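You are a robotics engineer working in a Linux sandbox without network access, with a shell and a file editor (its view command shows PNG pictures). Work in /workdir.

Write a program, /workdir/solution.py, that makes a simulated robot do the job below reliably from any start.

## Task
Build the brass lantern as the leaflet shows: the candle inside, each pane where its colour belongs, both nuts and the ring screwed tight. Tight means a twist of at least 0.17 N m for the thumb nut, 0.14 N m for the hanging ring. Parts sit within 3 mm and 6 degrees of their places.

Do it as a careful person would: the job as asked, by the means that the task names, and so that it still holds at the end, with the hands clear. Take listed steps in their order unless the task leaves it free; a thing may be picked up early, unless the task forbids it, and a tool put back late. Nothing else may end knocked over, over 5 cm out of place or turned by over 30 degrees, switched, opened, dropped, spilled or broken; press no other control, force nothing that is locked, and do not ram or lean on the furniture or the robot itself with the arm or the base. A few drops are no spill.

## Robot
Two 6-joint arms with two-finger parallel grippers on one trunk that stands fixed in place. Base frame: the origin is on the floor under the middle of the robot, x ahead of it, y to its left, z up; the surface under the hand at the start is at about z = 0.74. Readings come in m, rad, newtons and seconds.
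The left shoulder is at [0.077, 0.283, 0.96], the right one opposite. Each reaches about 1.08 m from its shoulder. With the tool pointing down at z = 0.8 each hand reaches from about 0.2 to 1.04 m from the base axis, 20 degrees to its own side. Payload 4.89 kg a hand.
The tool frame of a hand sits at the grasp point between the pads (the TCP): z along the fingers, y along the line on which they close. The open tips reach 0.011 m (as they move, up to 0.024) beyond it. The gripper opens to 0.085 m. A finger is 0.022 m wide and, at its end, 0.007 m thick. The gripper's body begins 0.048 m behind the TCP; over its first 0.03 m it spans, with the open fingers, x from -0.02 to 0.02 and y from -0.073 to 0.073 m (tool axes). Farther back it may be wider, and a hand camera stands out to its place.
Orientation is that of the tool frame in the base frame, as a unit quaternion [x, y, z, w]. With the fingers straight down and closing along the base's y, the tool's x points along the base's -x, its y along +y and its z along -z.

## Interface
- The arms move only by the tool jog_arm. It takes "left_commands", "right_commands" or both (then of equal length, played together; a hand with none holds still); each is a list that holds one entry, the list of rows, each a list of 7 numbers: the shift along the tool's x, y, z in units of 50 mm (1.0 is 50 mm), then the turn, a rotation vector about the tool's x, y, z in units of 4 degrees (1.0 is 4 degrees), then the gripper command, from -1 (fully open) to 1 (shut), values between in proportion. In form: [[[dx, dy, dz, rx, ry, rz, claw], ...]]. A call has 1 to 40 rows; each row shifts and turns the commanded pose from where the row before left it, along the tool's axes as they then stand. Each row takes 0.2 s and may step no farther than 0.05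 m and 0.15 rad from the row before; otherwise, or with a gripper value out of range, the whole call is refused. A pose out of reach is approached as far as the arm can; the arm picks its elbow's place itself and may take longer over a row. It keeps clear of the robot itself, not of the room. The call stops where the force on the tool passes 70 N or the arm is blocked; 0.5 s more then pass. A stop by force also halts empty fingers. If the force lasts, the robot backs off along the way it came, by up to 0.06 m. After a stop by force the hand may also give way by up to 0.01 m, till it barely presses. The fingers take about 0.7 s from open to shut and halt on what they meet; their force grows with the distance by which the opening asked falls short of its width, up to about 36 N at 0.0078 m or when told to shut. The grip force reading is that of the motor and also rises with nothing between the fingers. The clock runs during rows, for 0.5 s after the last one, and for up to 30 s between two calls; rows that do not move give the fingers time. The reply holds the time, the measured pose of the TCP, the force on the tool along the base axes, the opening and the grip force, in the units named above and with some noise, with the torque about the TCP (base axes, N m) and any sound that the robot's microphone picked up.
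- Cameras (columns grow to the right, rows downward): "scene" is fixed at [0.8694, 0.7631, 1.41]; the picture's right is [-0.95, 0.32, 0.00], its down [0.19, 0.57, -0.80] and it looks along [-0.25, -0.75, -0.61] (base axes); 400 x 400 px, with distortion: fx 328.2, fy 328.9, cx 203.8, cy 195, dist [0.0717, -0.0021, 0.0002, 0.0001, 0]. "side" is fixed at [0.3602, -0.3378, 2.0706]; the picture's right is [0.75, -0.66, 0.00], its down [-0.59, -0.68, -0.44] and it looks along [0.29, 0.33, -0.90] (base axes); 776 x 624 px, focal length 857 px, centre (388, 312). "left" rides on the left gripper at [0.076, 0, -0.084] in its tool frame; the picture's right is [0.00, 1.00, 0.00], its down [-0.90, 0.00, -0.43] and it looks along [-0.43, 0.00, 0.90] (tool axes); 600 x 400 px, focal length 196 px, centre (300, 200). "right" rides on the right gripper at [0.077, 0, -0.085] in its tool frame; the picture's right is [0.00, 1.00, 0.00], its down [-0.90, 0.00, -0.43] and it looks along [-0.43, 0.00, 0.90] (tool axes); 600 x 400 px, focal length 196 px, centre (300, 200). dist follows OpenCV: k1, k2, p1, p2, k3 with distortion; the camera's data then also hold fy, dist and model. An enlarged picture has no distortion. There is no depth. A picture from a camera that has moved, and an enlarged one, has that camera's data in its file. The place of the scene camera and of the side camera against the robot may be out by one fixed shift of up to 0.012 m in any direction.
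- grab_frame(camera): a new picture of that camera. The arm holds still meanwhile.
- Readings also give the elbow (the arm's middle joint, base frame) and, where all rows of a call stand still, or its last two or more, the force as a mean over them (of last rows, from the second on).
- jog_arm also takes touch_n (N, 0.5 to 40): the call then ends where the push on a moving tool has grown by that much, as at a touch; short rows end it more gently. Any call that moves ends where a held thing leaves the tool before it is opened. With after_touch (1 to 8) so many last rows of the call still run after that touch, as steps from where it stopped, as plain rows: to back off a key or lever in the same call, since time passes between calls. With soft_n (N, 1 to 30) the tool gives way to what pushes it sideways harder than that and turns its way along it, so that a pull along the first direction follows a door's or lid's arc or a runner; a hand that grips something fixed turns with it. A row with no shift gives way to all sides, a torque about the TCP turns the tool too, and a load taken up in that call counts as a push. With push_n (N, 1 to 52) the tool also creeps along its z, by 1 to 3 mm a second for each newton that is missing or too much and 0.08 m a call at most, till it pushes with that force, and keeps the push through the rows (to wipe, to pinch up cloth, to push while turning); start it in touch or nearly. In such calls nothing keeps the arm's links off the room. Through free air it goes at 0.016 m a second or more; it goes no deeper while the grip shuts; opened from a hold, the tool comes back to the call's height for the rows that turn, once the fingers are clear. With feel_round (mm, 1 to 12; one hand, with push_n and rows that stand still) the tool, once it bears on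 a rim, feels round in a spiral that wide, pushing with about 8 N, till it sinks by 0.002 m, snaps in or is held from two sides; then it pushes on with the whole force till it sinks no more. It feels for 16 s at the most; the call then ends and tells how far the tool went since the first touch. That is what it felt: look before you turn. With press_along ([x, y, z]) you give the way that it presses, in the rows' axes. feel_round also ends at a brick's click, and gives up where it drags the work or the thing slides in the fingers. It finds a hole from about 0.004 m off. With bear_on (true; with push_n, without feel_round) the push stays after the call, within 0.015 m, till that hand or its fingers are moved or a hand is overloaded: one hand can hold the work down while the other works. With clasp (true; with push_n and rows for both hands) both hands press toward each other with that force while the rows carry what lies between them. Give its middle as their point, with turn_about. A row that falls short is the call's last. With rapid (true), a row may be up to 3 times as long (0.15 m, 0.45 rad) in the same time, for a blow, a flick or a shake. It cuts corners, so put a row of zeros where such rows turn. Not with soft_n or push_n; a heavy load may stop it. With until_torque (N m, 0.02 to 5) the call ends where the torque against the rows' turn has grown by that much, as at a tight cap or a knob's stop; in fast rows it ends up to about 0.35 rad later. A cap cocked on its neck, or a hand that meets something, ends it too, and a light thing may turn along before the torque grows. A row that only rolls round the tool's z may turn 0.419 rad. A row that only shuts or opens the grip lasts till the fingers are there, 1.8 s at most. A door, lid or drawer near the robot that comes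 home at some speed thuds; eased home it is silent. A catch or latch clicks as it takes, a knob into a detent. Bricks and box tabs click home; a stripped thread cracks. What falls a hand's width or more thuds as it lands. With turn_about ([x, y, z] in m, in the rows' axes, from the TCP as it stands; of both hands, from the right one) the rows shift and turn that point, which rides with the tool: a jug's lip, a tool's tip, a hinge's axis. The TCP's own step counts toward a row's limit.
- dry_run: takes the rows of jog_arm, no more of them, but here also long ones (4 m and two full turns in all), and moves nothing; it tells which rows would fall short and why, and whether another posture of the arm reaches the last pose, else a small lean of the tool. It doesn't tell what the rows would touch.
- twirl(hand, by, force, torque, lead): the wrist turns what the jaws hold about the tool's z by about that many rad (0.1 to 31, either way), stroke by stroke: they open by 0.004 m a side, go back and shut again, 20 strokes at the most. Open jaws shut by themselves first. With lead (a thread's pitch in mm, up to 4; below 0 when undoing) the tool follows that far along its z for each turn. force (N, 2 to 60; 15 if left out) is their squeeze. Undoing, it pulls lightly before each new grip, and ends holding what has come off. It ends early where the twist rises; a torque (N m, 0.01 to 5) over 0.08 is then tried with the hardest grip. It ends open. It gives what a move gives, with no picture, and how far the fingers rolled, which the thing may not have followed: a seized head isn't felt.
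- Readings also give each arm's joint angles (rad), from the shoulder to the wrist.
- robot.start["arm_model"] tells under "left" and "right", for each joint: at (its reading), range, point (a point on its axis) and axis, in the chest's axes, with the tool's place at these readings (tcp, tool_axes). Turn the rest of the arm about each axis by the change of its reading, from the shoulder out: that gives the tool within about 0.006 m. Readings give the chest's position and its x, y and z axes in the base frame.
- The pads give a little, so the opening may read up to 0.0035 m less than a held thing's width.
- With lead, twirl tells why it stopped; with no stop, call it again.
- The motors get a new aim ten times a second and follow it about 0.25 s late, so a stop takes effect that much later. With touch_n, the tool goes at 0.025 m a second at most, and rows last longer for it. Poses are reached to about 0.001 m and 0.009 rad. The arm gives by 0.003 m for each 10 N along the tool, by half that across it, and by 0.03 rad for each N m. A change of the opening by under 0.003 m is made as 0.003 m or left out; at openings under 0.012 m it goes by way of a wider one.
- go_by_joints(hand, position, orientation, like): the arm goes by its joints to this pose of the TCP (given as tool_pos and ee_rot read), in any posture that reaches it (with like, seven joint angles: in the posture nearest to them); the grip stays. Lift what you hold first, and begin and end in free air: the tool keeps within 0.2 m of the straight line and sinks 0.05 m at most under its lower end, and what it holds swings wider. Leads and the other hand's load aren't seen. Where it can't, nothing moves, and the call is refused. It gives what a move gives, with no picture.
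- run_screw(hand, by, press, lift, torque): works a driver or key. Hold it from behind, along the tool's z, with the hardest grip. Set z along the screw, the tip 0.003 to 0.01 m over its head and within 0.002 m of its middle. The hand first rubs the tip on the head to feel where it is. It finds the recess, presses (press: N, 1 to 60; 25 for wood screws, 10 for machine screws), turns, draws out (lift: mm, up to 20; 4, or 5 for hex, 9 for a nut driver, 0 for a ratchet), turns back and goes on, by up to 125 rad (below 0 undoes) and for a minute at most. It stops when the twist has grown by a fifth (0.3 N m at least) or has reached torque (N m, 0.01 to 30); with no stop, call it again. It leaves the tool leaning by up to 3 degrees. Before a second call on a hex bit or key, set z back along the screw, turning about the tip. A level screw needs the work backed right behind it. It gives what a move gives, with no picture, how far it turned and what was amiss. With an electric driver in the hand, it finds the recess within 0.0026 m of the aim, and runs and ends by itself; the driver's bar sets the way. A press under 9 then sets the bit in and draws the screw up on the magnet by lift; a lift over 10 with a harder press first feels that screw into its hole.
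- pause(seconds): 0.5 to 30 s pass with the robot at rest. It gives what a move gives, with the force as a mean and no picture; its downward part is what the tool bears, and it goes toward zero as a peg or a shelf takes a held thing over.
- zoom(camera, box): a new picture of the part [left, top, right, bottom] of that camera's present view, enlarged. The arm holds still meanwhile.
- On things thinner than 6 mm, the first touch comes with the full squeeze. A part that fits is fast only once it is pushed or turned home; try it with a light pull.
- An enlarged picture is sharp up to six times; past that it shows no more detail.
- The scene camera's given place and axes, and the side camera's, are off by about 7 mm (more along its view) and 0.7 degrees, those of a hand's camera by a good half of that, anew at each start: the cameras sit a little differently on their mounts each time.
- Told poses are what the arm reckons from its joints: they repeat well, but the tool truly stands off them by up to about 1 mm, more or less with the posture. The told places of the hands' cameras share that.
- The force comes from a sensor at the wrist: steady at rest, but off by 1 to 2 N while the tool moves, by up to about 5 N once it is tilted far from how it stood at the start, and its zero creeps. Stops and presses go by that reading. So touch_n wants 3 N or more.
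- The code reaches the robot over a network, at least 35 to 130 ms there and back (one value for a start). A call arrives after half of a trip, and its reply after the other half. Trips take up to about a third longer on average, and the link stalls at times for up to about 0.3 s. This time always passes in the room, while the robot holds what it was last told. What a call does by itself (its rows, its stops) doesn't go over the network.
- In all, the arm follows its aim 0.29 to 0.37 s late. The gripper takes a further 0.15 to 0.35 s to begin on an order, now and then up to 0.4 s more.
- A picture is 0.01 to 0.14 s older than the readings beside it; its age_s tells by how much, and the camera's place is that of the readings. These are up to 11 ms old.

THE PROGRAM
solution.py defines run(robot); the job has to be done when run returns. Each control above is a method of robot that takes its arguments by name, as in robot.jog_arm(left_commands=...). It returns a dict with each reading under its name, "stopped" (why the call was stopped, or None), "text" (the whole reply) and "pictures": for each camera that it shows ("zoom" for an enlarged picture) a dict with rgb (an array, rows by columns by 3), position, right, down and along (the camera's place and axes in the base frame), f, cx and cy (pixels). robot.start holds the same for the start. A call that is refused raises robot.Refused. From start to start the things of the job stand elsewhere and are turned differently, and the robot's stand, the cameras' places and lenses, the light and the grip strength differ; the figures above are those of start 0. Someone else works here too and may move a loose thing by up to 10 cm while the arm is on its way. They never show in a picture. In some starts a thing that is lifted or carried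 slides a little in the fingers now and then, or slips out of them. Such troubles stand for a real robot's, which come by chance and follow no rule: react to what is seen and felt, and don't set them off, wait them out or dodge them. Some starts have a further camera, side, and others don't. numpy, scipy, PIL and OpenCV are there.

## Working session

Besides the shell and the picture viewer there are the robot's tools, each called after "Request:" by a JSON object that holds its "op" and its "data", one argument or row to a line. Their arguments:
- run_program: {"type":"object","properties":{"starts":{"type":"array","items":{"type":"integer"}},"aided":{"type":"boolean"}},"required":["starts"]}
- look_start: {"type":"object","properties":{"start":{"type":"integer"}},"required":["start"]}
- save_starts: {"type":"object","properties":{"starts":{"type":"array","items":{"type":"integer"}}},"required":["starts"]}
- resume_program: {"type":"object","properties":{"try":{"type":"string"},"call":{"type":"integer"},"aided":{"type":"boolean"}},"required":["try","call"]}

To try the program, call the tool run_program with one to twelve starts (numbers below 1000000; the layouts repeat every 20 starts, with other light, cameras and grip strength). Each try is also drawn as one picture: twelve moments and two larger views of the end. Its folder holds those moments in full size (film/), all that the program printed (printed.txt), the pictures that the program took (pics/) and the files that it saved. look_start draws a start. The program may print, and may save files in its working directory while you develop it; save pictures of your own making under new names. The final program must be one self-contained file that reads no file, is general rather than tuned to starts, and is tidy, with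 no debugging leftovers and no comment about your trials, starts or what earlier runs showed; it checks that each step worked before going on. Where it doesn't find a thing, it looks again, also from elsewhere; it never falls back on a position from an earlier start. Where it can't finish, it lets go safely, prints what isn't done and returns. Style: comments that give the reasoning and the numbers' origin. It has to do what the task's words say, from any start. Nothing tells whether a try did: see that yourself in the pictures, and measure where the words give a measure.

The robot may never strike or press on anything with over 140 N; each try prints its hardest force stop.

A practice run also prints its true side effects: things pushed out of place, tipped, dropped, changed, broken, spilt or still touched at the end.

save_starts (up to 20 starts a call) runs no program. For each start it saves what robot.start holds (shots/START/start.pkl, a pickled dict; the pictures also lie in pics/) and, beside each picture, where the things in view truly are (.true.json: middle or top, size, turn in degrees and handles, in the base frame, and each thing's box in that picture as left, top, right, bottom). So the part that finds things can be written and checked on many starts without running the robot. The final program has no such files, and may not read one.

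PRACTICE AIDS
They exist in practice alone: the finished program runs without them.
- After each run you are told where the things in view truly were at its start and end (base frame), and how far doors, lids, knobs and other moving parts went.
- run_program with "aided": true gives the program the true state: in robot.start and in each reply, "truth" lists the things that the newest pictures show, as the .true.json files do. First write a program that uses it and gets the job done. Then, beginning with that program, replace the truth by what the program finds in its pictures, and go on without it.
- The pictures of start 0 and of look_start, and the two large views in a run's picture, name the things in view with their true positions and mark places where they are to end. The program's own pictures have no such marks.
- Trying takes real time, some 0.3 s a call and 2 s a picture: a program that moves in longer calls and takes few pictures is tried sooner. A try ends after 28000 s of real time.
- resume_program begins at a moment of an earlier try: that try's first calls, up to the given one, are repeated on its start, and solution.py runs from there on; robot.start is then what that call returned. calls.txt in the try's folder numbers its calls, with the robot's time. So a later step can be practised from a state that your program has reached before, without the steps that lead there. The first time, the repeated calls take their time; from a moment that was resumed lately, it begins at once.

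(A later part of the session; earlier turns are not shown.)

```bash
cd /workdir; cat src/a_geom* src/b_parts*
```

```text
"""Builds the brass lantern: candle, six panes, roof, two nuts and the hanging ring.

Everything is found with the two hand cameras, by fitting the edges of simple models of the parts
to the pictures. One hand takes a part and holds it over its place while the other watches from
the side; the part is lined up by both pictures, lowered by feel and then checked by sight. Nuts
and ring are turned till the wrist's sensor reads the twist that is asked. After any trouble, such
as a part that slipped or was moved, the hands withdraw, look over the table and try again.
"""
from functools import cached_property, lru_cache
from itertools import permutations, product

import cv2
import numpy as np
from scipy.optimize import least_squares
from scipy.spatial.transform import Rotation

MM = 0.001
UP = np.array([0.0, 0.0, 1.0])


# ---------------------------------------------------------------- poses (4 x 4 matrices)

def pose(p=(0, 0, 0), rotvec=(0, 0, 0)):
    T = np.eye(4)
    T[:3, :3] = cv2.Rodrigues(np.asarray(rotvec, float))[0]
    T[:3, 3] = p
    return T


def flat(x, y, z, yaw=0.0):
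    """An upright pose."""
    return pose((x, y, z), (0, 0, yaw))


def inv(T):
    out = np.eye(4)
    out[:3, :3] = T[:3, :3].T
    out[:3, 3] = -T[:3, :3].T @ T[:3, 3]
    return out


def apply(T, points):
    return np.asarray(points, float) @ T[:3, :3].T + T[:3, 3]


def shifted(T, by):
    """The pose moved along the base axes."""
    return pose(by) @ T


def rotvec(T):
    return Rotation.from_matrix(T[:3, :3]).as_rotvec()


def yaw_of(T):
    return np.arctan2(T[1, 0], T[0, 0])


def wrap(angle, period=2 * np.pi):
    return (angle + period / 2) % period - period / 2


def norm(v):
    return float(np.linalg.norm(v))


def unit(v):
    return v / np.maximum(np.linalg.norm(v, axis=-1, keepdims=True), 1e-12)


def first(option):
    return option[0]


# ---------------------------------------------------------------- shapes

class Solid:
    """A convex body between two outlines of equally many corners (given in mm)."""

    def __init__(self, lower, upper, smooth=False, drawn=True):
        n = len(lower)
        self.corners = np.vstack([lower, upper]).astype(float) * MM
        nxt = np.roll(np.arange(n), -1)
        faces = [[i, j, j + n, i + n] for i, j in enumerate(nxt)]
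        faces += [list(range(n)), list(range(n, 2 * n))]
        middle = self.corners.mean(0)
        normals = []
        for face in faces:
            v = self.corners[face] - self.corners[face].mean(0)
            normal = unit(np.cross(v, np.roll(v, -1, 0)).sum(0))
            normals.append(normal * np.sign(normal @ (self.corners[face[0]] - middle)))
        self.normals = np.array(normals)
        self.offsets = np.array([self.corners[f].mean(0) @ m for f, m in zip(faces, normals)])
        # An edge: its two corners, its two faces, and whether it shows only as an outline.
        self.edges = []
        for i, j in enumerate(nxt if drawn else ()):
            self.edges += [(i, j, i, n, 0), (i + n, j + n, i, n + 1, 0), (j, j + n, i, j, smooth)]

    def crossed(self, eye, rays, reach, shrink):
        """Which of the rays from the eye enter the body before `reach` times their length."""
        along = rays @ self.normals.T
        gap = self.offsets - shrink - self.normals @ eye
        t = gap / np.where(np.abs(along) < 1e-12, 1e-12, along)
        enter = np.where(along < 0, t, 0).max(1)
        leave = np.where(along >= 0, t, reach).min(1)
        return enter < np.minimum(leave, reach)


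def polygon(radius, n, phase=0.0):
    a = phase + np.arange(n) * 2 * np.pi / n
    return radius * np.c_[np.cos(a), np.sin(a)]


def prism(outline, z0, z1, top=None, **kw):
    top = outline if top is None else top
    return Solid(np.c_[outline, np.full(len(outline), z0)], np.c_[top, np.full(len(top), z1)], **kw)


def cylinder(radius, z0, z1, at=(0, 0), n=24, top_radius=None):
    return prism(polygon(radius, n) + at, z0, z1, polygon(top_radius or radius, n) + at, smooth=True)


def rectangle(x0, x1, y0, y1):
    return np.array([[x0, y0], [x1, y0], [x1, y1], [x0, y1]], float)


def turned(outline, degrees):
    c, s = np.cos(np.radians(degrees)), np.sin(np.radians(degrees))
    return np.asarray(outline, float) @ np.array([[c, s], [-s, c]])


class Shape:
    """Solids, and closed lines on their faces (holes, borders) as (corners in mm, face normal)."""

    def __init__(self, solids, lines=()):
        self.solids = solids
        rows = [(*s.corners[a], *s.corners[b], *s.normals[f], *s.normals[g], smooth)
                for s in solids for a, b, f, g, smooth in s.edges]
        for corners, normal in lines:
            c = np.asarray(corners, float) * MM
            rows += [(*a, *b, *normal, *normal, 0) for a, b in zip(c, np.roll(c, -1, 0))]
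        rows = np.array(rows, float).reshape(-1, 13)
        self.start, self.end, self.face_a, self.face_b = np.split(rows[:, :12], 4, axis=1)
        self.smooth = rows[:, 12] > 0
        self.corners = np.vstack([s.corners for s in solids])
        self.middle = (self.corners.min(0) + self.corners.max(0)) / 2
        self.radius = np.linalg.norm(self.corners - self.middle, axis=1).max()

    def crossed(self, eye, points, reach=1.0, shrink=0.15 * MM):
        rays = points - eye
        out = np.linalg.norm(np.cross(unit(rays), self.middle - eye), axis=1) < self.radius
        if out.any():
            out[out] = np.any([s.crossed(eye, rays[out], reach, shrink) for s in self.solids], axis=0)
        return out

    def distance(self, points):
        """How far outside each point lies: exact before a face, too little beyond an edge."""
        return np.min([(points @ s.normals.T - s.offsets).max(-1) for s in self.solids], axis=0)

    @cached_property
    def wire(self):
        """Points some 3 mm apart on all edges."""
        points = np.vstack([np.linspace(a, b, int(norm(b - a) / 0.003) + 2) for a, b in zip(self.start, self.end)])
        return points[np.unique(np.rint(points / 0.003), axis=0, return_index=True)[1]]

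    def samples(self, eye, spacing):
        """Points on the edges seen from the eye: edge number, share of its length, and whether
        the background lies beside the point."""
        to_eye = eye - self.start
        front_a = (self.face_a * to_eye).sum(1) > 0
        front_b = (self.face_b * to_eye).sum(1) > 0
        outline = front_a != front_b
        length = np.linalg.norm(self.end - self.start, axis=1) * (outline | (front_a & ~self.smooth))
        marks = np.arange(spacing / 2, length.sum(), spacing)
        ends = np.cumsum(length)
        edge = np.searchsorted(ends, marks)
        share = 1 - (ends[edge] - marks) / length[edge]
        seen = ~self.crossed(eye, self.point(edge, share))
        edge, share = edge[seen], share[seen]
        points = self.point(edge, share)
        outward = unit(np.cross((self.end - self.start)[edge], points - eye))
        outward *= np.where((outward * (self.face_a + self.face_b)[edge]).sum(1) < 0, -1, 1)[:, None]
        return edge, share, outline[edge] & ~self.crossed(eye, points + 0.6 * MM * outward, 10.0, 0.0)

    def point(self, edge, share):
        return self.start[edge] + share[:, None] * (self.end - self.start)[edge]


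# ---------------------------------------------------------------- the parts
# Sizes in mm, measured in enlarged pictures. Each origin is the middle of the underside.

TABLE = 0.74
DECK = 24 * MM          # the frame's floor, on which the panes and the candle stand
EAVES = 134 * MM        # the top of the posts and brackets, on which the roof lies
STUD_OUT = 80 * MM      # the two studs stand this far out on the frame's x axis
SLOT_OUT = 50.25 * MM   # the middle of the grooves, from the frame's axis
RACK_FLOOR = 8 * MM
ROOF_KNOB = 74 * MM     # the top of the roof's knob, on which the ring ends
EAR = 3.2 * MM          # thickness of the roof's ears, on which the nuts end


def hexagon(apothem):
    return polygon(apothem / np.cos(np.pi / 6), 6)


def circle(radius, z, at=(0, 0), n=16):
    return np.c_[polygon(radius, n) + at, np.full(n, z)]


def frame_shape():
    solids = [prism(hexagon(67.4), 0, 8), prism(hexagon(60.4), 8, 24), cylinder(21, 24, 36)]
    # A post is a core with two lips on either side; the groove between them is 5.3 wide.
    half = turned([[54.8, -24.6], [45.7, -24.6]], 30)
    core = np.vstack([hexagon(54.8)[0], half, (half * [1, -1])[::-1]])
    lips = [turned(rectangle(a, a + 1.9, -24.6, -20.6), 30) for a in (45.7, 52.9)]
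    for k in range(0, 360, 60):
        solids += [prism(turned(o, k), 24, 133.6) for o in [core] + lips + [o * [1, -1] for o in lips]]
    for k in (0, 180):
        at = turned([80, 0], k)
        solids += [prism(turned(rectangle(61.5, 88, -6.9, 6.9), k), 130, 134),
                   cylinder(3, 134, 147.2, at, 12), cylinder(3, 147.2, 148, at, 12, 2.2)]
    return Shape(solids, [(circle(19, 36, n=24), UP)])


def roof_solids(z):
    """The roof, with its underside at this height."""
    solids = [prism(hexagon(58.8), z, z + 3.2), cylinder(12, z + 53.4, z + 74), cylinder(3, z + 74, z + 82, n=12)]
    solids += [prism(turned(rectangle(60, 91, -10.7, 10.7), k), z, z + 3.2) for k in (0, 180)]
    dome = [(56.2, z + 3.2), (50.2, z + 16.7), (38.1, z + 34.5), (14, z + 55.4)]
    return solids + [prism(polygon(r0, 6), z0, z1, polygon(r1, 6)) for (r0, z0), (r1, z1) in zip(dome, dome[1:])]


def ring_shape():
    """A round boss under a twelve-sided hoop that stands in the xz plane."""
    tube = polygon(3.05, 6)

    def section(k):
        out, a = 15.1 + tube[:, 0], k * np.pi / 6
        return np.c_[out * np.cos(a), tube[:, 1], 29.15 + out * np.sin(a)]

    return Shape([cylinder(13, 0, 9.3)] + [Solid(section(k), section(k + 1)) for k in range(12)],
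                 [(circle(3.5, 0), -UP)])


def pane_shape():
    glass = rectangle(-20.5, 20.5, 3.5, 104.5)
    return Shape([prism(rectangle(-24, 24, -2, 2), 0, 108)],
                 [(np.c_[glass[:, 0], np.full(4, 2 * s), glass[:, 1]], (0, s, 0)) for s in (1, -1)])


FRAME = frame_shape()
ROOF = Shape(roof_solids(0), [(circle(3.6, 3.2, (x, 0)), UP) for x in (80, -80)])
ROOFED_FRAME = Shape(FRAME.solids + roof_solids(EAVES / MM))
RING = ring_shape()
PANE = pane_shape()
CANDLE = Shape([cylinder(17, 0, 69.6, n=32)])
NUT = Shape([cylinder(9, 0, 14.3), cylinder(12.3, 14.3, 26.5),
             prism(polygon(12.1, 10), 26.5, 30, polygon(5, 10), drawn=False)])
RACK = Shape([prism(rectangle(-110, 110, -30, 30), 0, 26)])


def lying(middle, height, tilt=90):
    """A part on its side, its x axis level, with this point of its z axis (mm) at this height."""
    return pose((0, 0, height * MM), (np.radians(tilt), 0, 0)) @ pose((0, 0, -middle * MM))


class Kind:
    """A sort of thing. All lengths are given in mm.
    period:    it looks the same after a turn of so many degrees (15 stands for round)
    rests:     the ways it can rest on the table, each with two heights at which its outline is telling
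    grip:      upright: its width between the fingers, and the height to which the tips go down
    side_grip: lying: its width, where along it the pads go, and the tips' height for a second hand
    entry:     how high over its place it first meets the groove, cup or stud
    thread:    how high it stands on its stud before it is screwed down
    clear:     the opening at which the fingers can turn round it
    tight:     the twist that the task asks for (N m)"""

    def __init__(self, name, shape, period, rests, grip=(), side_grip=(), entry=0, thread=0, clear=0, tight=0):
        self.name, self.shape, self.rests, self.tight = name, shape, rests, tight
        self.period, self.round = np.radians(period), period == 15
        self.grip, self.side_grip = np.array(grip) * MM, np.array(side_grip) * MM
        self.entry, self.thread, self.clear = entry * MM, thread * MM, clear * MM
        self.turns = [flat(0, 0, 0, a) for a in np.radians(np.arange(0, 360, period))]


UPRIGHT = np.eye(4)
END_OVER_END = pose(2 * PANE.middle, (np.pi, 0, 0))     # a pane's two ends are alike
frame = Kind("frame", FRAME, 180, [(UPRIGHT, (12, 132))])
roofed_frame = Kind("frame", ROOFED_FRAME, 180, [(UPRIGHT, (12, 136))])
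rack = Kind("rack", RACK, 180, [(UPRIGHT, (8, 20))])
roof = Kind("roof", ROOF, 180, [(UPRIGHT, (2, 30))], (24, 58), entry=14)
candle = Kind("candle", CANDLE, 15, [(UPRIGHT, (12, 58)), (lying(35, 17), (12, 22))], (34, 50), (34, 20, 50), entry=12)
pane = Kind("pane", PANE, 180, [], (4, 84), (48, 35, 84), entry=109.6)
nut = Kind("nut", NUT, 15, [(UPRIGHT, (12, 20)), (lying(15, 12), (8, 16))], (24, 12), (18, 2, 16),
           entry=10.8, thread=5.5, clear=36, tight=0.17)
# The ring lies on the rim of its boss and the far side of its hoop.
ring = Kind("ring", RING, 180, [(UPRIGHT, (5, 30)), (lying(24, 8, 105.6), (7, 12))], (5.3, 13), (26, 2, 24),
            entry=8, thread=4, clear=46, tight=0.14)


class Thing:
    def __init__(self, kind, T, colour=None):
        self.kind, self.pose, self.colour = kind, T, colour

    def __str__(self):
        return f"{self.colour} {self.kind.name}" if self.colour else self.kind.name

    @property
    def middle(self):
        return apply(self.pose, self.kind.shape.middle)

    @property
    def corners(self):
        return apply(self.pose, self.kind.shape.corners)

    @property
    def upright(self):
        return self.pose[2, 2] > 0.75

    @property
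    def prone(self):
        """Lying, and not on one of a pane's long edges."""
        return not self.upright and abs(self.pose[2, 1]) > abs(self.pose[2, 0])

    @property
    def width(self):
        """Between the fingers that take it as it rests."""
        return (self.kind.side_grip if self.prone else self.kind.grip)[0]


def outlines(things):
    """The things in the form in which the picture routines take what may hide an edge."""
    return [(t.kind.shape, t.pose) for t in things]


# ---------------------------------------------------------------- the gripper, in the tool frame

def fingertip(width):
    """How far the tips stand beyond the TCP: they swing on links of 57 mm."""
    swing = np.arcsin(np.clip((width / MM / 2 - 5.5) / 57.15, -1, 1))
    return (24 - 57.15 * (1 - np.cos(swing))) * MM


@lru_cache
def gripper_shape(width, margin=0.0):
    """Fingers, links and body at this opening, each grown by the margin (mm)."""
    half, tip, m = width / MM / 2, fingertip(width) / MM, margin
    solids = [cylinder(38 + m, -240, -48 + m, n=12),
              prism(rectangle(-60 - m, -30, -25, 25), -130, -70 + m)]
    for side in ([1, 1], [1, -1]):
        def slab(x, y0, y1):
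            return rectangle(-x - m, x + m, y0 - m, y1 + m) * side
        knuckle = slab(14, half + 1, half + 32)
        solids += [prism(slab(11, half, half + 13), tip - 37.5, tip + m, slab(11, half, half + 7.5)),
                   prism(knuckle, tip - 52, tip - 36 + m, slab(14, half + 1, half + 16)),
                   prism(slab(14, 20, 63.5 + 0.23 * half), -78, tip - 52, knuckle),
                   prism(slab(20, 6, 20), -78, tip - 37 + m, slab(20, half + 1, half + 14))]
    return Shape(solids)


CAMERA_BOX = [prism(rectangle(62, 103, -16, 16), -116, -73), prism(rectangle(30, 62, -8, 8), -125, -95)]
```

```bash
cd /workdir; cat src/c_vision*
```

```text
# ---------------------------------------------------------------- pictures

def told_mount(side):
    """Where a hand camera is said to sit in the tool frame (it looks back at the fingers by 25.47 degrees)."""
    s, c = np.sin(np.radians(25.47)), np.cos(np.radians(25.47))
    T = pose((76.7 * MM, 0, {"left": -85.15, "right": -85.87}[side] * MM))
    T[:3, :3] = [[0, -c, -s], [1, 0, 0], [0, -s, c]]
    return T


def behind(eye, points, others):
    """Which points the others, given as (shape, pose), hide from the eye."""
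    return np.any([shape.crossed(apply(inv(T), eye), apply(inv(T), points)) for shape, T in others], axis=0)


class View:
    """A picture of a hand camera, with the pose of the tool that took it."""

    def __init__(self, picture, hand):
        u, _, v = np.linalg.svd(np.array([picture[k] for k in ("right", "down", "along")], float).T)
        told = pose(picture["position"])
        told[:3, :3] = u @ v
        self.tool = told @ inv(told_mount(hand.side))
        self.hand = hand
        self.gripper = gripper_shape(hand.width, 1.0)
        self.f = picture["f"]
        self.centre = np.array([picture["cx"], picture["cy"]]) - 0.5
        self.image = cv2.GaussianBlur(picture["rgb"].astype("f4"), (0, 0), 0.7)
        self.size = np.array(self.image.shape[1::-1])
        self.grains = {}

    @property
    def camera(self):
        return self.tool @ self.hand.mount

    def project(self, points):
        p = apply(inv(self.camera), points)
        return p[..., :2] / np.maximum(p[..., 2:], 1e-3) * self.f + self.centre

    def shows(self, uv, border=1):
        return ((uv > border) & (uv < self.size - 1 - border)).all(-1)

    def pixel(self, point):
        """The width that one pixel covers at this point."""
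        return max(apply(inv(self.camera), point)[2], 0.02) / self.f

    def hidden(self, points, others=()):
        """Which points lie behind the gripper or behind the others."""
        return behind(self.camera[:3, 3], points, [(self.gripper, self.tool), *others])

    def edges(self, shape, T, others=(), spacing=6):
        """The edges that should show if the shape stood at T, as points some pixels apart:
        their places in the shape, their normals in the picture, and which lie on the outline."""
        step = max(spacing * self.pixel(apply(T, shape.middle)), 0.5 * MM)
        edge, share, outer = shape.samples(apply(inv(T), self.camera[:3, 3]), step)
        local = shape.point(edge, share)
        uv = self.project(apply(T, local))
        ahead = self.project(apply(T, local + 1e-4 * unit((shape.end - shape.start)[edge])))
        keep = self.shows(uv, 5) & ~self.hidden(apply(T, local), others)
        return local[keep], (unit(ahead - uv)[:, ::-1] * [1, -1])[keep], outer[keep]

    def grain(self, blur):
        """The direction of the edge at each pixel as a vector of twice its angle: of length near 1
        on a clear edge and 0 on plain ground. Hue counts more than brightness, which shadows change."""
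        if blur in self.grains:
            return self.grains[blur]
        log = np.log(self.image + 12)
        tones = np.dstack([log[..., 0] - log[..., 1], log[..., 2] - log[..., 1], 0.6 * log[..., 1]])
        tones = cv2.GaussianBlur(tones, (0, 0), max(0.6 * blur, 0.5))
        gx, gy = (cv2.Sobel(tones, cv2.CV_32F, dx, 1 - dx) / 8 for dx in (1, 0))
        parts = [(gx * gx - gy * gy).sum(2), 2 * (gx * gy).sum(2), (gx * gx + gy * gy).sum(2)]
        parts = cv2.GaussianBlur(np.dstack(parts), (0, 0), max(0.5 * blur, 0.5))
        faint = 0.04 / (1 + 0.6 * blur)
        self.grains[blur] = parts[..., :2] / (parts[..., 2:] + faint ** 2)
        return self.grains[blur]

    def agreement(self, grain, uv, normals):
        """1 where the picture has an edge with this normal at uv, 0 on plain ground, -1 across an edge."""
        at = np.clip(np.rint(uv).astype(int), 0, self.size - 1)
        doubled = np.stack([normals[..., 0] ** 2 - normals[..., 1] ** 2, 2 * normals[..., 0] * normals[..., 1]], -1)
        return (grain[at[..., 1], at[..., 0]] * doubled).sum(-1) * self.shows(uv)

    def nearest_edges(self, uv, normals, reach):
        """How far along its normal the best edge near each point lies (pixels), and its strength."""
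        steps = np.arange(-reach - 1, reach + 1.01, 0.5)
        line = uv[:, None] + steps[:, None] * normals[:, None]
        profile = 0
        for aside in (-1.5, 0, 1.5):
            at = (line + aside * (normals[:, ::-1] * [1, -1])[:, None]).astype("f4")
            profile = profile + cv2.remap(self.image, at[..., 0], at[..., 1], cv2.INTER_CUBIC) / 3
        slope, steps = np.linalg.norm(profile[:, 2:] - profile[:, :-2], axis=2), steps[1:-1]
        before, peak, after = slope[:, :-2], slope[:, 1:-1], slope[:, 2:]
        score = peak * (peak >= before) * (peak >= after) * np.exp(-(steps[1:-1] / reach) ** 2)
        i, k = np.arange(len(uv)), score.argmax(1)
        bend = np.minimum(before - 2 * peak + after, -1e-6)[i, k]
        return steps[k + 1] + 0.25 * (before - after)[i, k] / bend, score[i, k]


def grid(span, step, axes):
    """Shifts on a grid of this half width, along the given directions."""
    line = np.arange(-int(span / step), int(span / step) + 1) * step
    return np.stack(np.meshgrid(*[line] * len(axes)), -1).reshape(-1, len(axes)) @ np.asarray(axes, float)


def spun(T, shape, degrees):
    """The pose, turned by each of these angles about the vertical through the shape's middle."""
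    middle = apply(T, shape.middle)
    return [flat(*middle, np.radians(a)) @ pose(-middle) @ T for a in degrees]


def weights(outer):
    """Edges within the outline are often faint on plain brass, so they count less."""
    return np.where(outer, 1.0, 0.4)


def match(views, shape, guesses, span, axes=np.eye(3)[:2], others=()):
    """The guess, shifted by up to span along the axes, whose edges agree best with the pictures."""
    step = span / 10
    shifts = grid(span, step, axes)
    middle = apply(guesses[0], shape.middle)
    grains = [v.grain(max(1, round(step / v.pixel(middle)))) for v in views]
    best = (-np.inf, guesses[0])
    for T in guesses:
        total, count = np.zeros(len(shifts)), 1e-9
        for view, grain in zip(views, grains):
            local, normals, outer = view.edges(shape, T, others, 8)
            uv = view.project(apply(T, local) + shifts[:, None])
            total += view.agreement(grain, uv, normals) @ weights(outer)
            count += weights(outer).sum()
        if total.max() / count > best[0]:
            best = (total.max() / count, shifted(T, shifts[total.argmax()]))
    return best[1]


def fit(views, shape, T, slack, pivot=None, others=(), reaches=(7, 4, 3, 2, 2)):
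    """Draws the shape's edges onto those of the pictures. slack tells how far (mm, degrees) it may
    shift along and turn about the axes of the pivot, by default the base axes through its middle."""
    pivot = pose(apply(T, shape.middle)) if pivot is None else pivot
    scale = np.maximum(slack, 1e-6) * np.repeat([MM, np.radians(1)], 3)

    def moved(x):
        return pivot @ pose(*np.split(x * scale, 2)) @ inv(pivot) @ T

    x = np.zeros(6)
    for reach in reaches:
        rows = []
        for view in views:
            local, normals, outer = view.edges(shape, moved(x), others)
            if len(local):
                uv = view.project(apply(moved(x), local))
                off, strength = view.nearest_edges(uv, normals, reach)
                slopes = [((view.project(apply(moved(x + 1e-3 * e), local)) - uv) * normals).sum(1) / 1e-3
                          for e in np.eye(6)]
                rows.append(np.c_[np.transpose(slopes), off, weights(outer) * (strength > 3)])
        if not rows:
            break
        rows = np.vstack(rows)
        J, off, dx = rows[:, :6], rows[:, 6], np.zeros(6)
        for _ in range(10):
            # Neighbouring points share their errors, so each counts as if it were 2 pixels uncertain.
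            w = rows[:, 7] / (1 + ((J @ dx - off) / (0.35 * reach)) ** 2) ** 2 / 4
            dx = np.linalg.solve(J.T @ (J * w[:, None]) + np.eye(6), J.T @ (w * off) - x)
        x = x + dx
    return moved(x)


def likeness(views, shape, T, others=()):
    """How well the outline is borne out: about 0.8 for a thing that is there, under 0.3 for none."""
    scores = []
    for view in views:
        local, normals, outer = view.edges(shape, T, others)
        scores += list(view.agreement(view.grain(1), view.project(apply(T, local)), normals)[outer])
    return np.sum(scores) / max(len(scores), 15)


def follow(views, shape, T, slack, others, pivot=None, axes=np.eye(3)[:2]):
    """The likeness and pose of a thing that should be at T. It may have slid along the axes: a place
    up to 10 or 25 mm off is believed if clearly less of the outline is missing there. A pane also
    fits nearly as well 4 mm off, by the other edge of its border."""
    T = fit(views, shape, T, slack, pivot, others, (12, 7, 4, 3, 2, 2))
    quality = likeness(views, shape, T, others)
    searches = [(0.01, 0.7), (0.025, 0.7)] * bool(quality < 0.8) + [(0.005, 1.05)] * (shape is PANE)
    for span, missing in searches:
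        far = fit(views, shape, match(views, shape, [T], span, axes, others), slack, pivot, others)
        if 1 - likeness(views, shape, far, others) < missing * (1 - quality):
            quality, T = likeness(views, shape, far, others), far
    return quality, T
```

```bash
cd /workdir; cat src/e_survey*
```

```text
# ---------------------------------------------------------------- a plan of the table

CELL = 3 * MM
PLAN = np.stack(np.meshgrid(np.arange(0.3, 1.14, CELL), np.arange(-0.72, 0.84, CELL), indexing="ij"), -1)


# Hues are log(red / green) and log(blue / green), less those of the table.
def bare(red, blue):
    return np.hypot(red / 0.17, blue / 0.09) < 1


def covered(red, blue):
    return ~bare(red, blue)


# Brass and wood lie at red 0.25 to 0.7 and blue under -0.2. Glass pales where it is seen at a slant.
GLASS = {"red": lambda red, blue: (red > np.minimum(0.55 - 0.5 * blue, 0.8)) & (blue < 0.1),
         "green": lambda red, blue: (red < 0.1) & (blue < -0.15),
         "blue": lambda red, blue: blue > 0.3}


def distance_to(mask):
    return cv2.distanceTransform((~mask).astype("u1"), cv2.DIST_L2, 5) * CELL


class Survey:
    """Wide pictures from several places. Where none of them shows bare table, something stands."""

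    def __init__(self, views):
        self.views = views
        self.layers = []
        rows, columns = np.mgrid[2:400:4, 2:600:4]
        for view in views:
            log = np.log(view.image + 12)
            rays = np.c_[(np.c_[columns.ravel(), rows.ravel()] - view.centre) / view.f, np.ones(rows.size)]
            fingers = view.hidden(apply(view.camera, 0.25 * rays)).reshape(rows.shape).astype("u1")
            shown = 1 - cv2.resize(cv2.dilate(fingers, np.ones((7, 7))), (600, 400))
            self.layers.append(np.dstack([log[..., 0] - log[..., 1], log[..., 2] - log[..., 1], shown]).astype("f4"))
        # Each camera has its own colour cast. Most of what lies straight ahead of the robot is table.
        ahead = self.level(0)[:, (abs(PLAN[..., 0] - 0.72) < 0.17) & (abs(PLAN[..., 1]) < 0.5)]
        for view, layer in zip(views, self.layers):
            cells = ahead[[v.hand is view.hand for v in views]]
            layer[..., :2] -= np.median(cells[cells[..., 2] > 0.99][:, :2], axis=0)
        self.bare = self.share(0, bare) > 0.3
        _, patches, stats, _ = cv2.connectedComponentsWithStats(self.bare.astype("u1"))
        largest = cv2.findNonZero((patches == 1 + stats[1:, cv2.CC_STAT_AREA].argmax()).astype("u1"))
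        hull = cv2.fillConvexPoly(np.zeros(patches.shape, "u1"), cv2.convexHull(largest), 1)
        self.inland = distance_to(hull == 0)    # how far each cell lies from the table's edge

    def level(self, height):
        """For each picture and each cell of the plan, this high over the table: the two hues, and
        whether the picture shows the place."""
        (x, y), out = PLAN[0, 0], []
        to_base = np.array([[0, CELL, x], [CELL, 0, y], [0, 0, TABLE + height], [0, 0, 1]])
        for view, layer in zip(self.views, self.layers):
            lens = np.array([[view.f, 0, view.centre[0]], [0, view.f, view.centre[1]], [0, 0, 1]])
            out.append(cv2.warpPerspective(layer, lens @ inv(view.camera)[:3] @ to_base, PLAN.shape[1::-1],
                                           flags=cv2.INTER_LINEAR | cv2.WARP_INVERSE_MAP))
        return np.array(out)

    def share(self, height, test, least=1):
        """The share of the pictures, counted as at least so many, in which each cell's hues pass the test."""
        red, blue, shown = np.moveaxis(self.level(height), -1, 0)
        return (test(red, blue) & (shown > 0.99)).sum(0) / np.maximum((shown > 0.99).sum(0), least)

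    def thicker_than(self, width):
        """The cells that belong to covered patches at least this wide, such as the leaflet or a tin."""
        return distance_to(distance_to(self.share(0.01, covered) < 0.7) > width / 2) < width / 2 + 3 * CELL

    def hide(self, *things):
        """Blanks things that are accounted for, so that what lies behind them is judged by other pictures."""
        for thing, (view, layer) in product(things, zip(self.views, self.layers)):
            mask = np.zeros(layer.shape[:2], "u1")
            for solid in thing.kind.shape.solids:
                uv = np.clip(view.project(apply(thing.pose, solid.corners)), -1e4, 1e4)
                cv2.fillConvexPoly(mask, cv2.convexHull(np.rint(uv).astype("i4")), 1)
            layer[cv2.dilate(mask, np.ones((5, 5))) > 0, 2] = 0

    def guesses(self, kind, rest, heights):
        """For each cell: how well the kind's cross-sections, with clear table round them, fit there
        (0 to 1), and at which yaw."""
        reach = np.linalg.norm(apply(rest, kind.shape.corners)[:, :2], axis=1).max()
        n = int(reach / CELL) + 6
        near = np.stack(np.meshgrid(*[np.arange(-n, n + 1) * CELL] * 2, indexing="ij"), -1)
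        yaws = np.arange(0, kind.period if rest is UPRIGHT else 2 * np.pi, max(0.09, 2 * CELL / reach))
        turns = [cv2.getRotationMatrix2D((n, n), np.degrees(a), 1) for a in yaws]
        scores = 0
        for height in np.array(heights) * MM:
            filled = np.clip(2 * self.share(height, covered) - 1, 0, 1).astype("f4")
            inside = kind.shape.distance(apply(inv(rest), np.dstack([near, np.full(near.shape[:2], height)]))) <= 0
            rim = abs(distance_to(inside) - 3 * CELL) < 1.5 * CELL
            kernel = inside / inside.sum() - rim / rim.sum()
            kernels = [cv2.warpAffine(kernel, M, kernel.shape) for M in turns]
            scores = scores + np.array([cv2.filter2D(filled, -1, k) for k in kernels])
        return scores.max(0) / len(heights), yaws[scores.argmax(0)]

    def find(self, wanted, known, widest=0.2):
        """Looks for the wanted kinds (a list, with repeats) and adds what it finds to the known things.
        Cross-sections tell where to look; the edges there tell what it is and how it rests."""
        wanted = list(wanted)
        options = [(kind, rest, *self.guesses(kind, rest, heights))
                   for kind in dict.fromkeys(wanted) for rest, heights in kind.rests]
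        searched = (self.inland > 0.015) & ~self.thicker_than(widest)
        spots = np.max([scores for _, _, scores, _ in options], axis=0, initial=0) * searched
        for _ in range(len(wanted) + 4):
            if not wanted or spots.max() < 0.3:
                break
            away = np.linalg.norm(PLAN - PLAN[np.unravel_index(spots.argmax(), spots.shape)], axis=2)
            results = []
            for kind, rest, scores, yaws in options:
                cell = np.unravel_index((scores * (away < 0.015)).argmax(), away.shape)
                if kind in wanted and scores[cell] > 0.5 * spots.max():
                    guess = flat(*PLAN[cell], TABLE, yaws[cell]) @ rest
                    results.append((*settle(self.views, kind, guess, outlines(known)), kind))
            quality, T, kind = max(results, key=first, default=(0, None, None))
            TRACE('spot', round(spots.max(), 2), PLAN[np.unravel_index(spots.argmax(), spots.shape)], [(k.name, round(T[2, 2]), round(float(q), 2)) for q, T, k in results])
            spots[away < min(kind.shape.radius for kind in wanted) + 0.01] = 0
            if quality > 0.45:
                known.append(Thing(kind, T))
                wanted.remove(kind)
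                self.hide(known[-1])
                spots[np.linalg.norm(PLAN - known[-1].middle[:2], axis=2) < kind.shape.radius] = 0

    def find_panes(self, known, least):
        """Adds the panes of at least this likeness that stand in the racks, whose three slots are 75 mm apart."""
        for T in [t.pose @ flat(x, 0, RACK_FLOOR) for t in known if t.kind is rack for x in (-0.075, 0, 0.075)]:
            others = outlines(known)
            leaning = fit(self.views, PANE, T, (1, 1, 0, 3, 1, 0), T, others, (3, 2, 2))
            TRACE('pane', round(float(likeness(self.views, PANE, leaning, others)), 2), self.colour(T, others))
            if likeness(self.views, PANE, leaning, others) > least and self.colour(T, others):
                known.append(Thing(pane, T, self.colour(T, others)))
                self.hide(known[-1])

    def find_fallen(self, colour, known):
        """Adds a pane that has fallen and may rest any way round. It is looked for at the places
        where the pictures agree most on its colour, with table behind them."""
        test, others, heights = GLASS[colour], outlines(known), np.arange(0.002, 0.12, 0.012)
        votes = np.array([cv2.blur(self.share(h, test, 3), (7, 7)) * (self.inland > 0.03 + 2 * h) for h in heights])
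        # Bare table speaks against the glass. Other colours hardly do: they may hide it or shine through.
        masks = [np.select([test(red, blue), bare(red, blue)], [1, -1], -0.2).astype("f4") * shown
                 for red, blue, shown in (np.moveaxis(layer, -1, 0) for layer in self.layers)]
        results = []
        for _ in range(5):
            level, *cell = np.unravel_index(votes.argmax(), votes.shape)
            spot = PLAN[tuple(cell)]
            T = cover(self.views, masks, (*spot, TABLE + heights[level]))
            T = fit(self.views, PANE, T, (2, 2, 2, 4, 4, 4), others=others, reaches=(3, 2, 2, 2))
            results.append((likeness(self.views, PANE, T, others) * (self.colour(T, others) == colour), T))
            TRACE('fallen', colour, round(votes.max(), 2), spot, round(heights[level], 3), round(float(likeness(self.views, PANE, T, others)), 2), self.colour(T, others))
            votes[:, np.linalg.norm(PLAN - spot, axis=2) < 0.03] = 0
        quality, T = max(results, key=first)
        if quality > 0.55:
            # A pixel covers 2 mm here, too much for taking a pane off the table: it is laid onto it.
            heights = apply(T, PANE.corners)[:, 2] - TABLE
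            T = raised(T, max(-heights.min(), 0))
            if heights.max() < 0.011:
                T = flat(*apply(T, PANE.middle)[:2], TABLE, yaw_of(T)) @ lying(54, 2)
            known.append(Thing(pane, T if T[2, 2] > 0 else T @ END_OVER_END, colour))
            self.hide(known[-1])

    def colour(self, T, others):
        """The colour of the glass of a pane at T, or None. A picture counts as much as it faces the glass."""
        points = apply(T, [(x, 0, z) for x in (-0.01, 0, 0.01) for z in np.arange(0.03, 0.1, 0.01)])
        votes = dict.fromkeys(GLASS, 0)
        for view, layer in zip(self.views, self.layers):
            uv = view.project(points)
            column, row = np.rint(uv[view.shows(uv) & ~view.hidden(points, others)]).astype(int).T
            facing = abs(unit(points.mean(0) - view.camera[:3, 3]) @ T[:3, 1])
            for name, test in GLASS.items():
                votes[name] += facing * test(*layer[row, column, :2].T).sum()
        return max(votes, key=votes.get) if max(votes.values()) > 0.5 else None

    def clutter(self):
        """Points on top of whatever else stands on the table. Seen from above and before, a column
        over the leaflet looks covered to any height, so nothing is taken to be steeper than 2.5 in 1."""
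        depth = distance_to(self.bare)
        standing = (self.inland > 0.015) & (depth > 2 * CELL)
        top = np.zeros(standing.shape)
        for height in np.arange(0.01, 0.25, 0.015):
            standing &= (self.share(height, covered) > 0.8) & (2.5 * depth > height)
            top[standing] = height
        return np.dstack([PLAN, TABLE + top])[::2, ::2][top[::2, ::2] > 0]


def cover(views, masks, middle, count=2000):
    """The pose of a pane near this middle whose glass covers the most of the masks and whose border
    lies on edges. Of many random poses, the best twentieth is kept and varied, each time by less."""
    rng = np.random.default_rng(0)
    glass = np.array([(x, 0, z) for x in np.linspace(-16, 16, 4) for z in np.linspace(-46, 46, 8)]) * MM
    border = [(22 * s, 0, z) for s in (1, -1) for z in np.linspace(-48, 48, 9)]
    border = np.array(border + [(x, 0, 52 * s) for s in (1, -1) for x in np.linspace(-18, 18, 4)]) * MM
    onward = border + MM * np.repeat([UP, (1, 0, 0)], (18, 8), axis=0)
    places, turns = np.tile(middle, (count, 1)), Rotation.from_quat(rng.normal(size=(count, 4)))
    for spread in 0.78 ** np.arange(12):
        places = places + rng.normal(0, 0.014 * spread, (count, 3))
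        turns = Rotation.from_rotvec(rng.normal(0, 0.25 * spread, (count, 3))) * turns
        axes, score = turns.as_matrix(), 0
        places[:, 2] = np.maximum(places[:, 2], TABLE + np.abs(axes[:, 2]) @ np.ptp(PANE.corners, axis=0) / 2)
        for view, mask in zip(views, masks):
            inner, a, b = (view.project(places[:, None] + p @ axes.transpose(0, 2, 1)) for p in (glass, border, onward))
            facing = np.abs((axes[..., 1] * unit(places - view.camera[:3, 3])).sum(1))
            score = score + facing * cv2.remap(mask, inner.astype("f4"), None, cv2.INTER_LINEAR).mean(1)
            score = score + view.agreement(view.grain(2), a, unit(b - a)[..., ::-1] * [1, -1]).mean(1)
        best = np.argsort(-score)[:count // 20].repeat(20)
        places, turns = places[best], turns[best]
    return pose(places[0], turns[0].as_rotvec()) @ pose(-PANE.middle)


def settle(views, kind, T, others):
    """The pose near T, on the table, that the pictures bear out best, and how well they do."""
    views = [v for v in views if v.shows(v.project(apply(T, kind.shape.middle)))]
    spin = 0 if kind.round and T[2, 2] > 0.9 else 2
    angles = np.degrees(4 * MM / kind.shape.radius) * np.arange(-spin, spin + 1)
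    T = match(views, kind.shape, spun(T, kind.shape, angles), 0.008, others=others)
    T = fit(views, kind.shape, T, (4, 4, 0, 0, 0, 2 * spin), others=others, reaches=(7, 4, 3, 2, 2))
    return likeness(views, kind.shape, T, others), T


def calibrate(hand, views, T):
    """Sets the hand's camera mount by pictures of the frame from three sides, and gives the frame's pose.
    The told mount may be 4 mm and 0.4 degrees out, which is more than the grooves allow."""
    marks, seen = FRAME.corners[::7], []
    for view in views:
        own = match([view], FRAME, spun(T, FRAME, (-4, 0, 4)), 0.02)
        own = fit([view], FRAME, own, (10, 10, 10, 1, 1, 5), reaches=(10, 7, 4, 3, 2, 2))
        seen.append(view.project(apply(own, marks)))

    def misses(x):
        """x: the change of the mount and of the frame's place, in mm and mrad."""
        hand.mount = told_mount(hand.side) @ pose(x[:3] * MM, x[3:6] * MM)
        points = apply(T @ flat(x[6] * MM, x[7] * MM, 0, x[8] * MM), marks)
        return np.r_[np.ravel([v.project(points) - uv for v, uv in zip(views, seen)]), 0.3 * x[:6]]

    x = least_squares(misses, np.zeros(9)).x
    return misses(x).std(), T @ flat(x[6] * MM, x[7] * MM, 0, x[8] * MM)
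```

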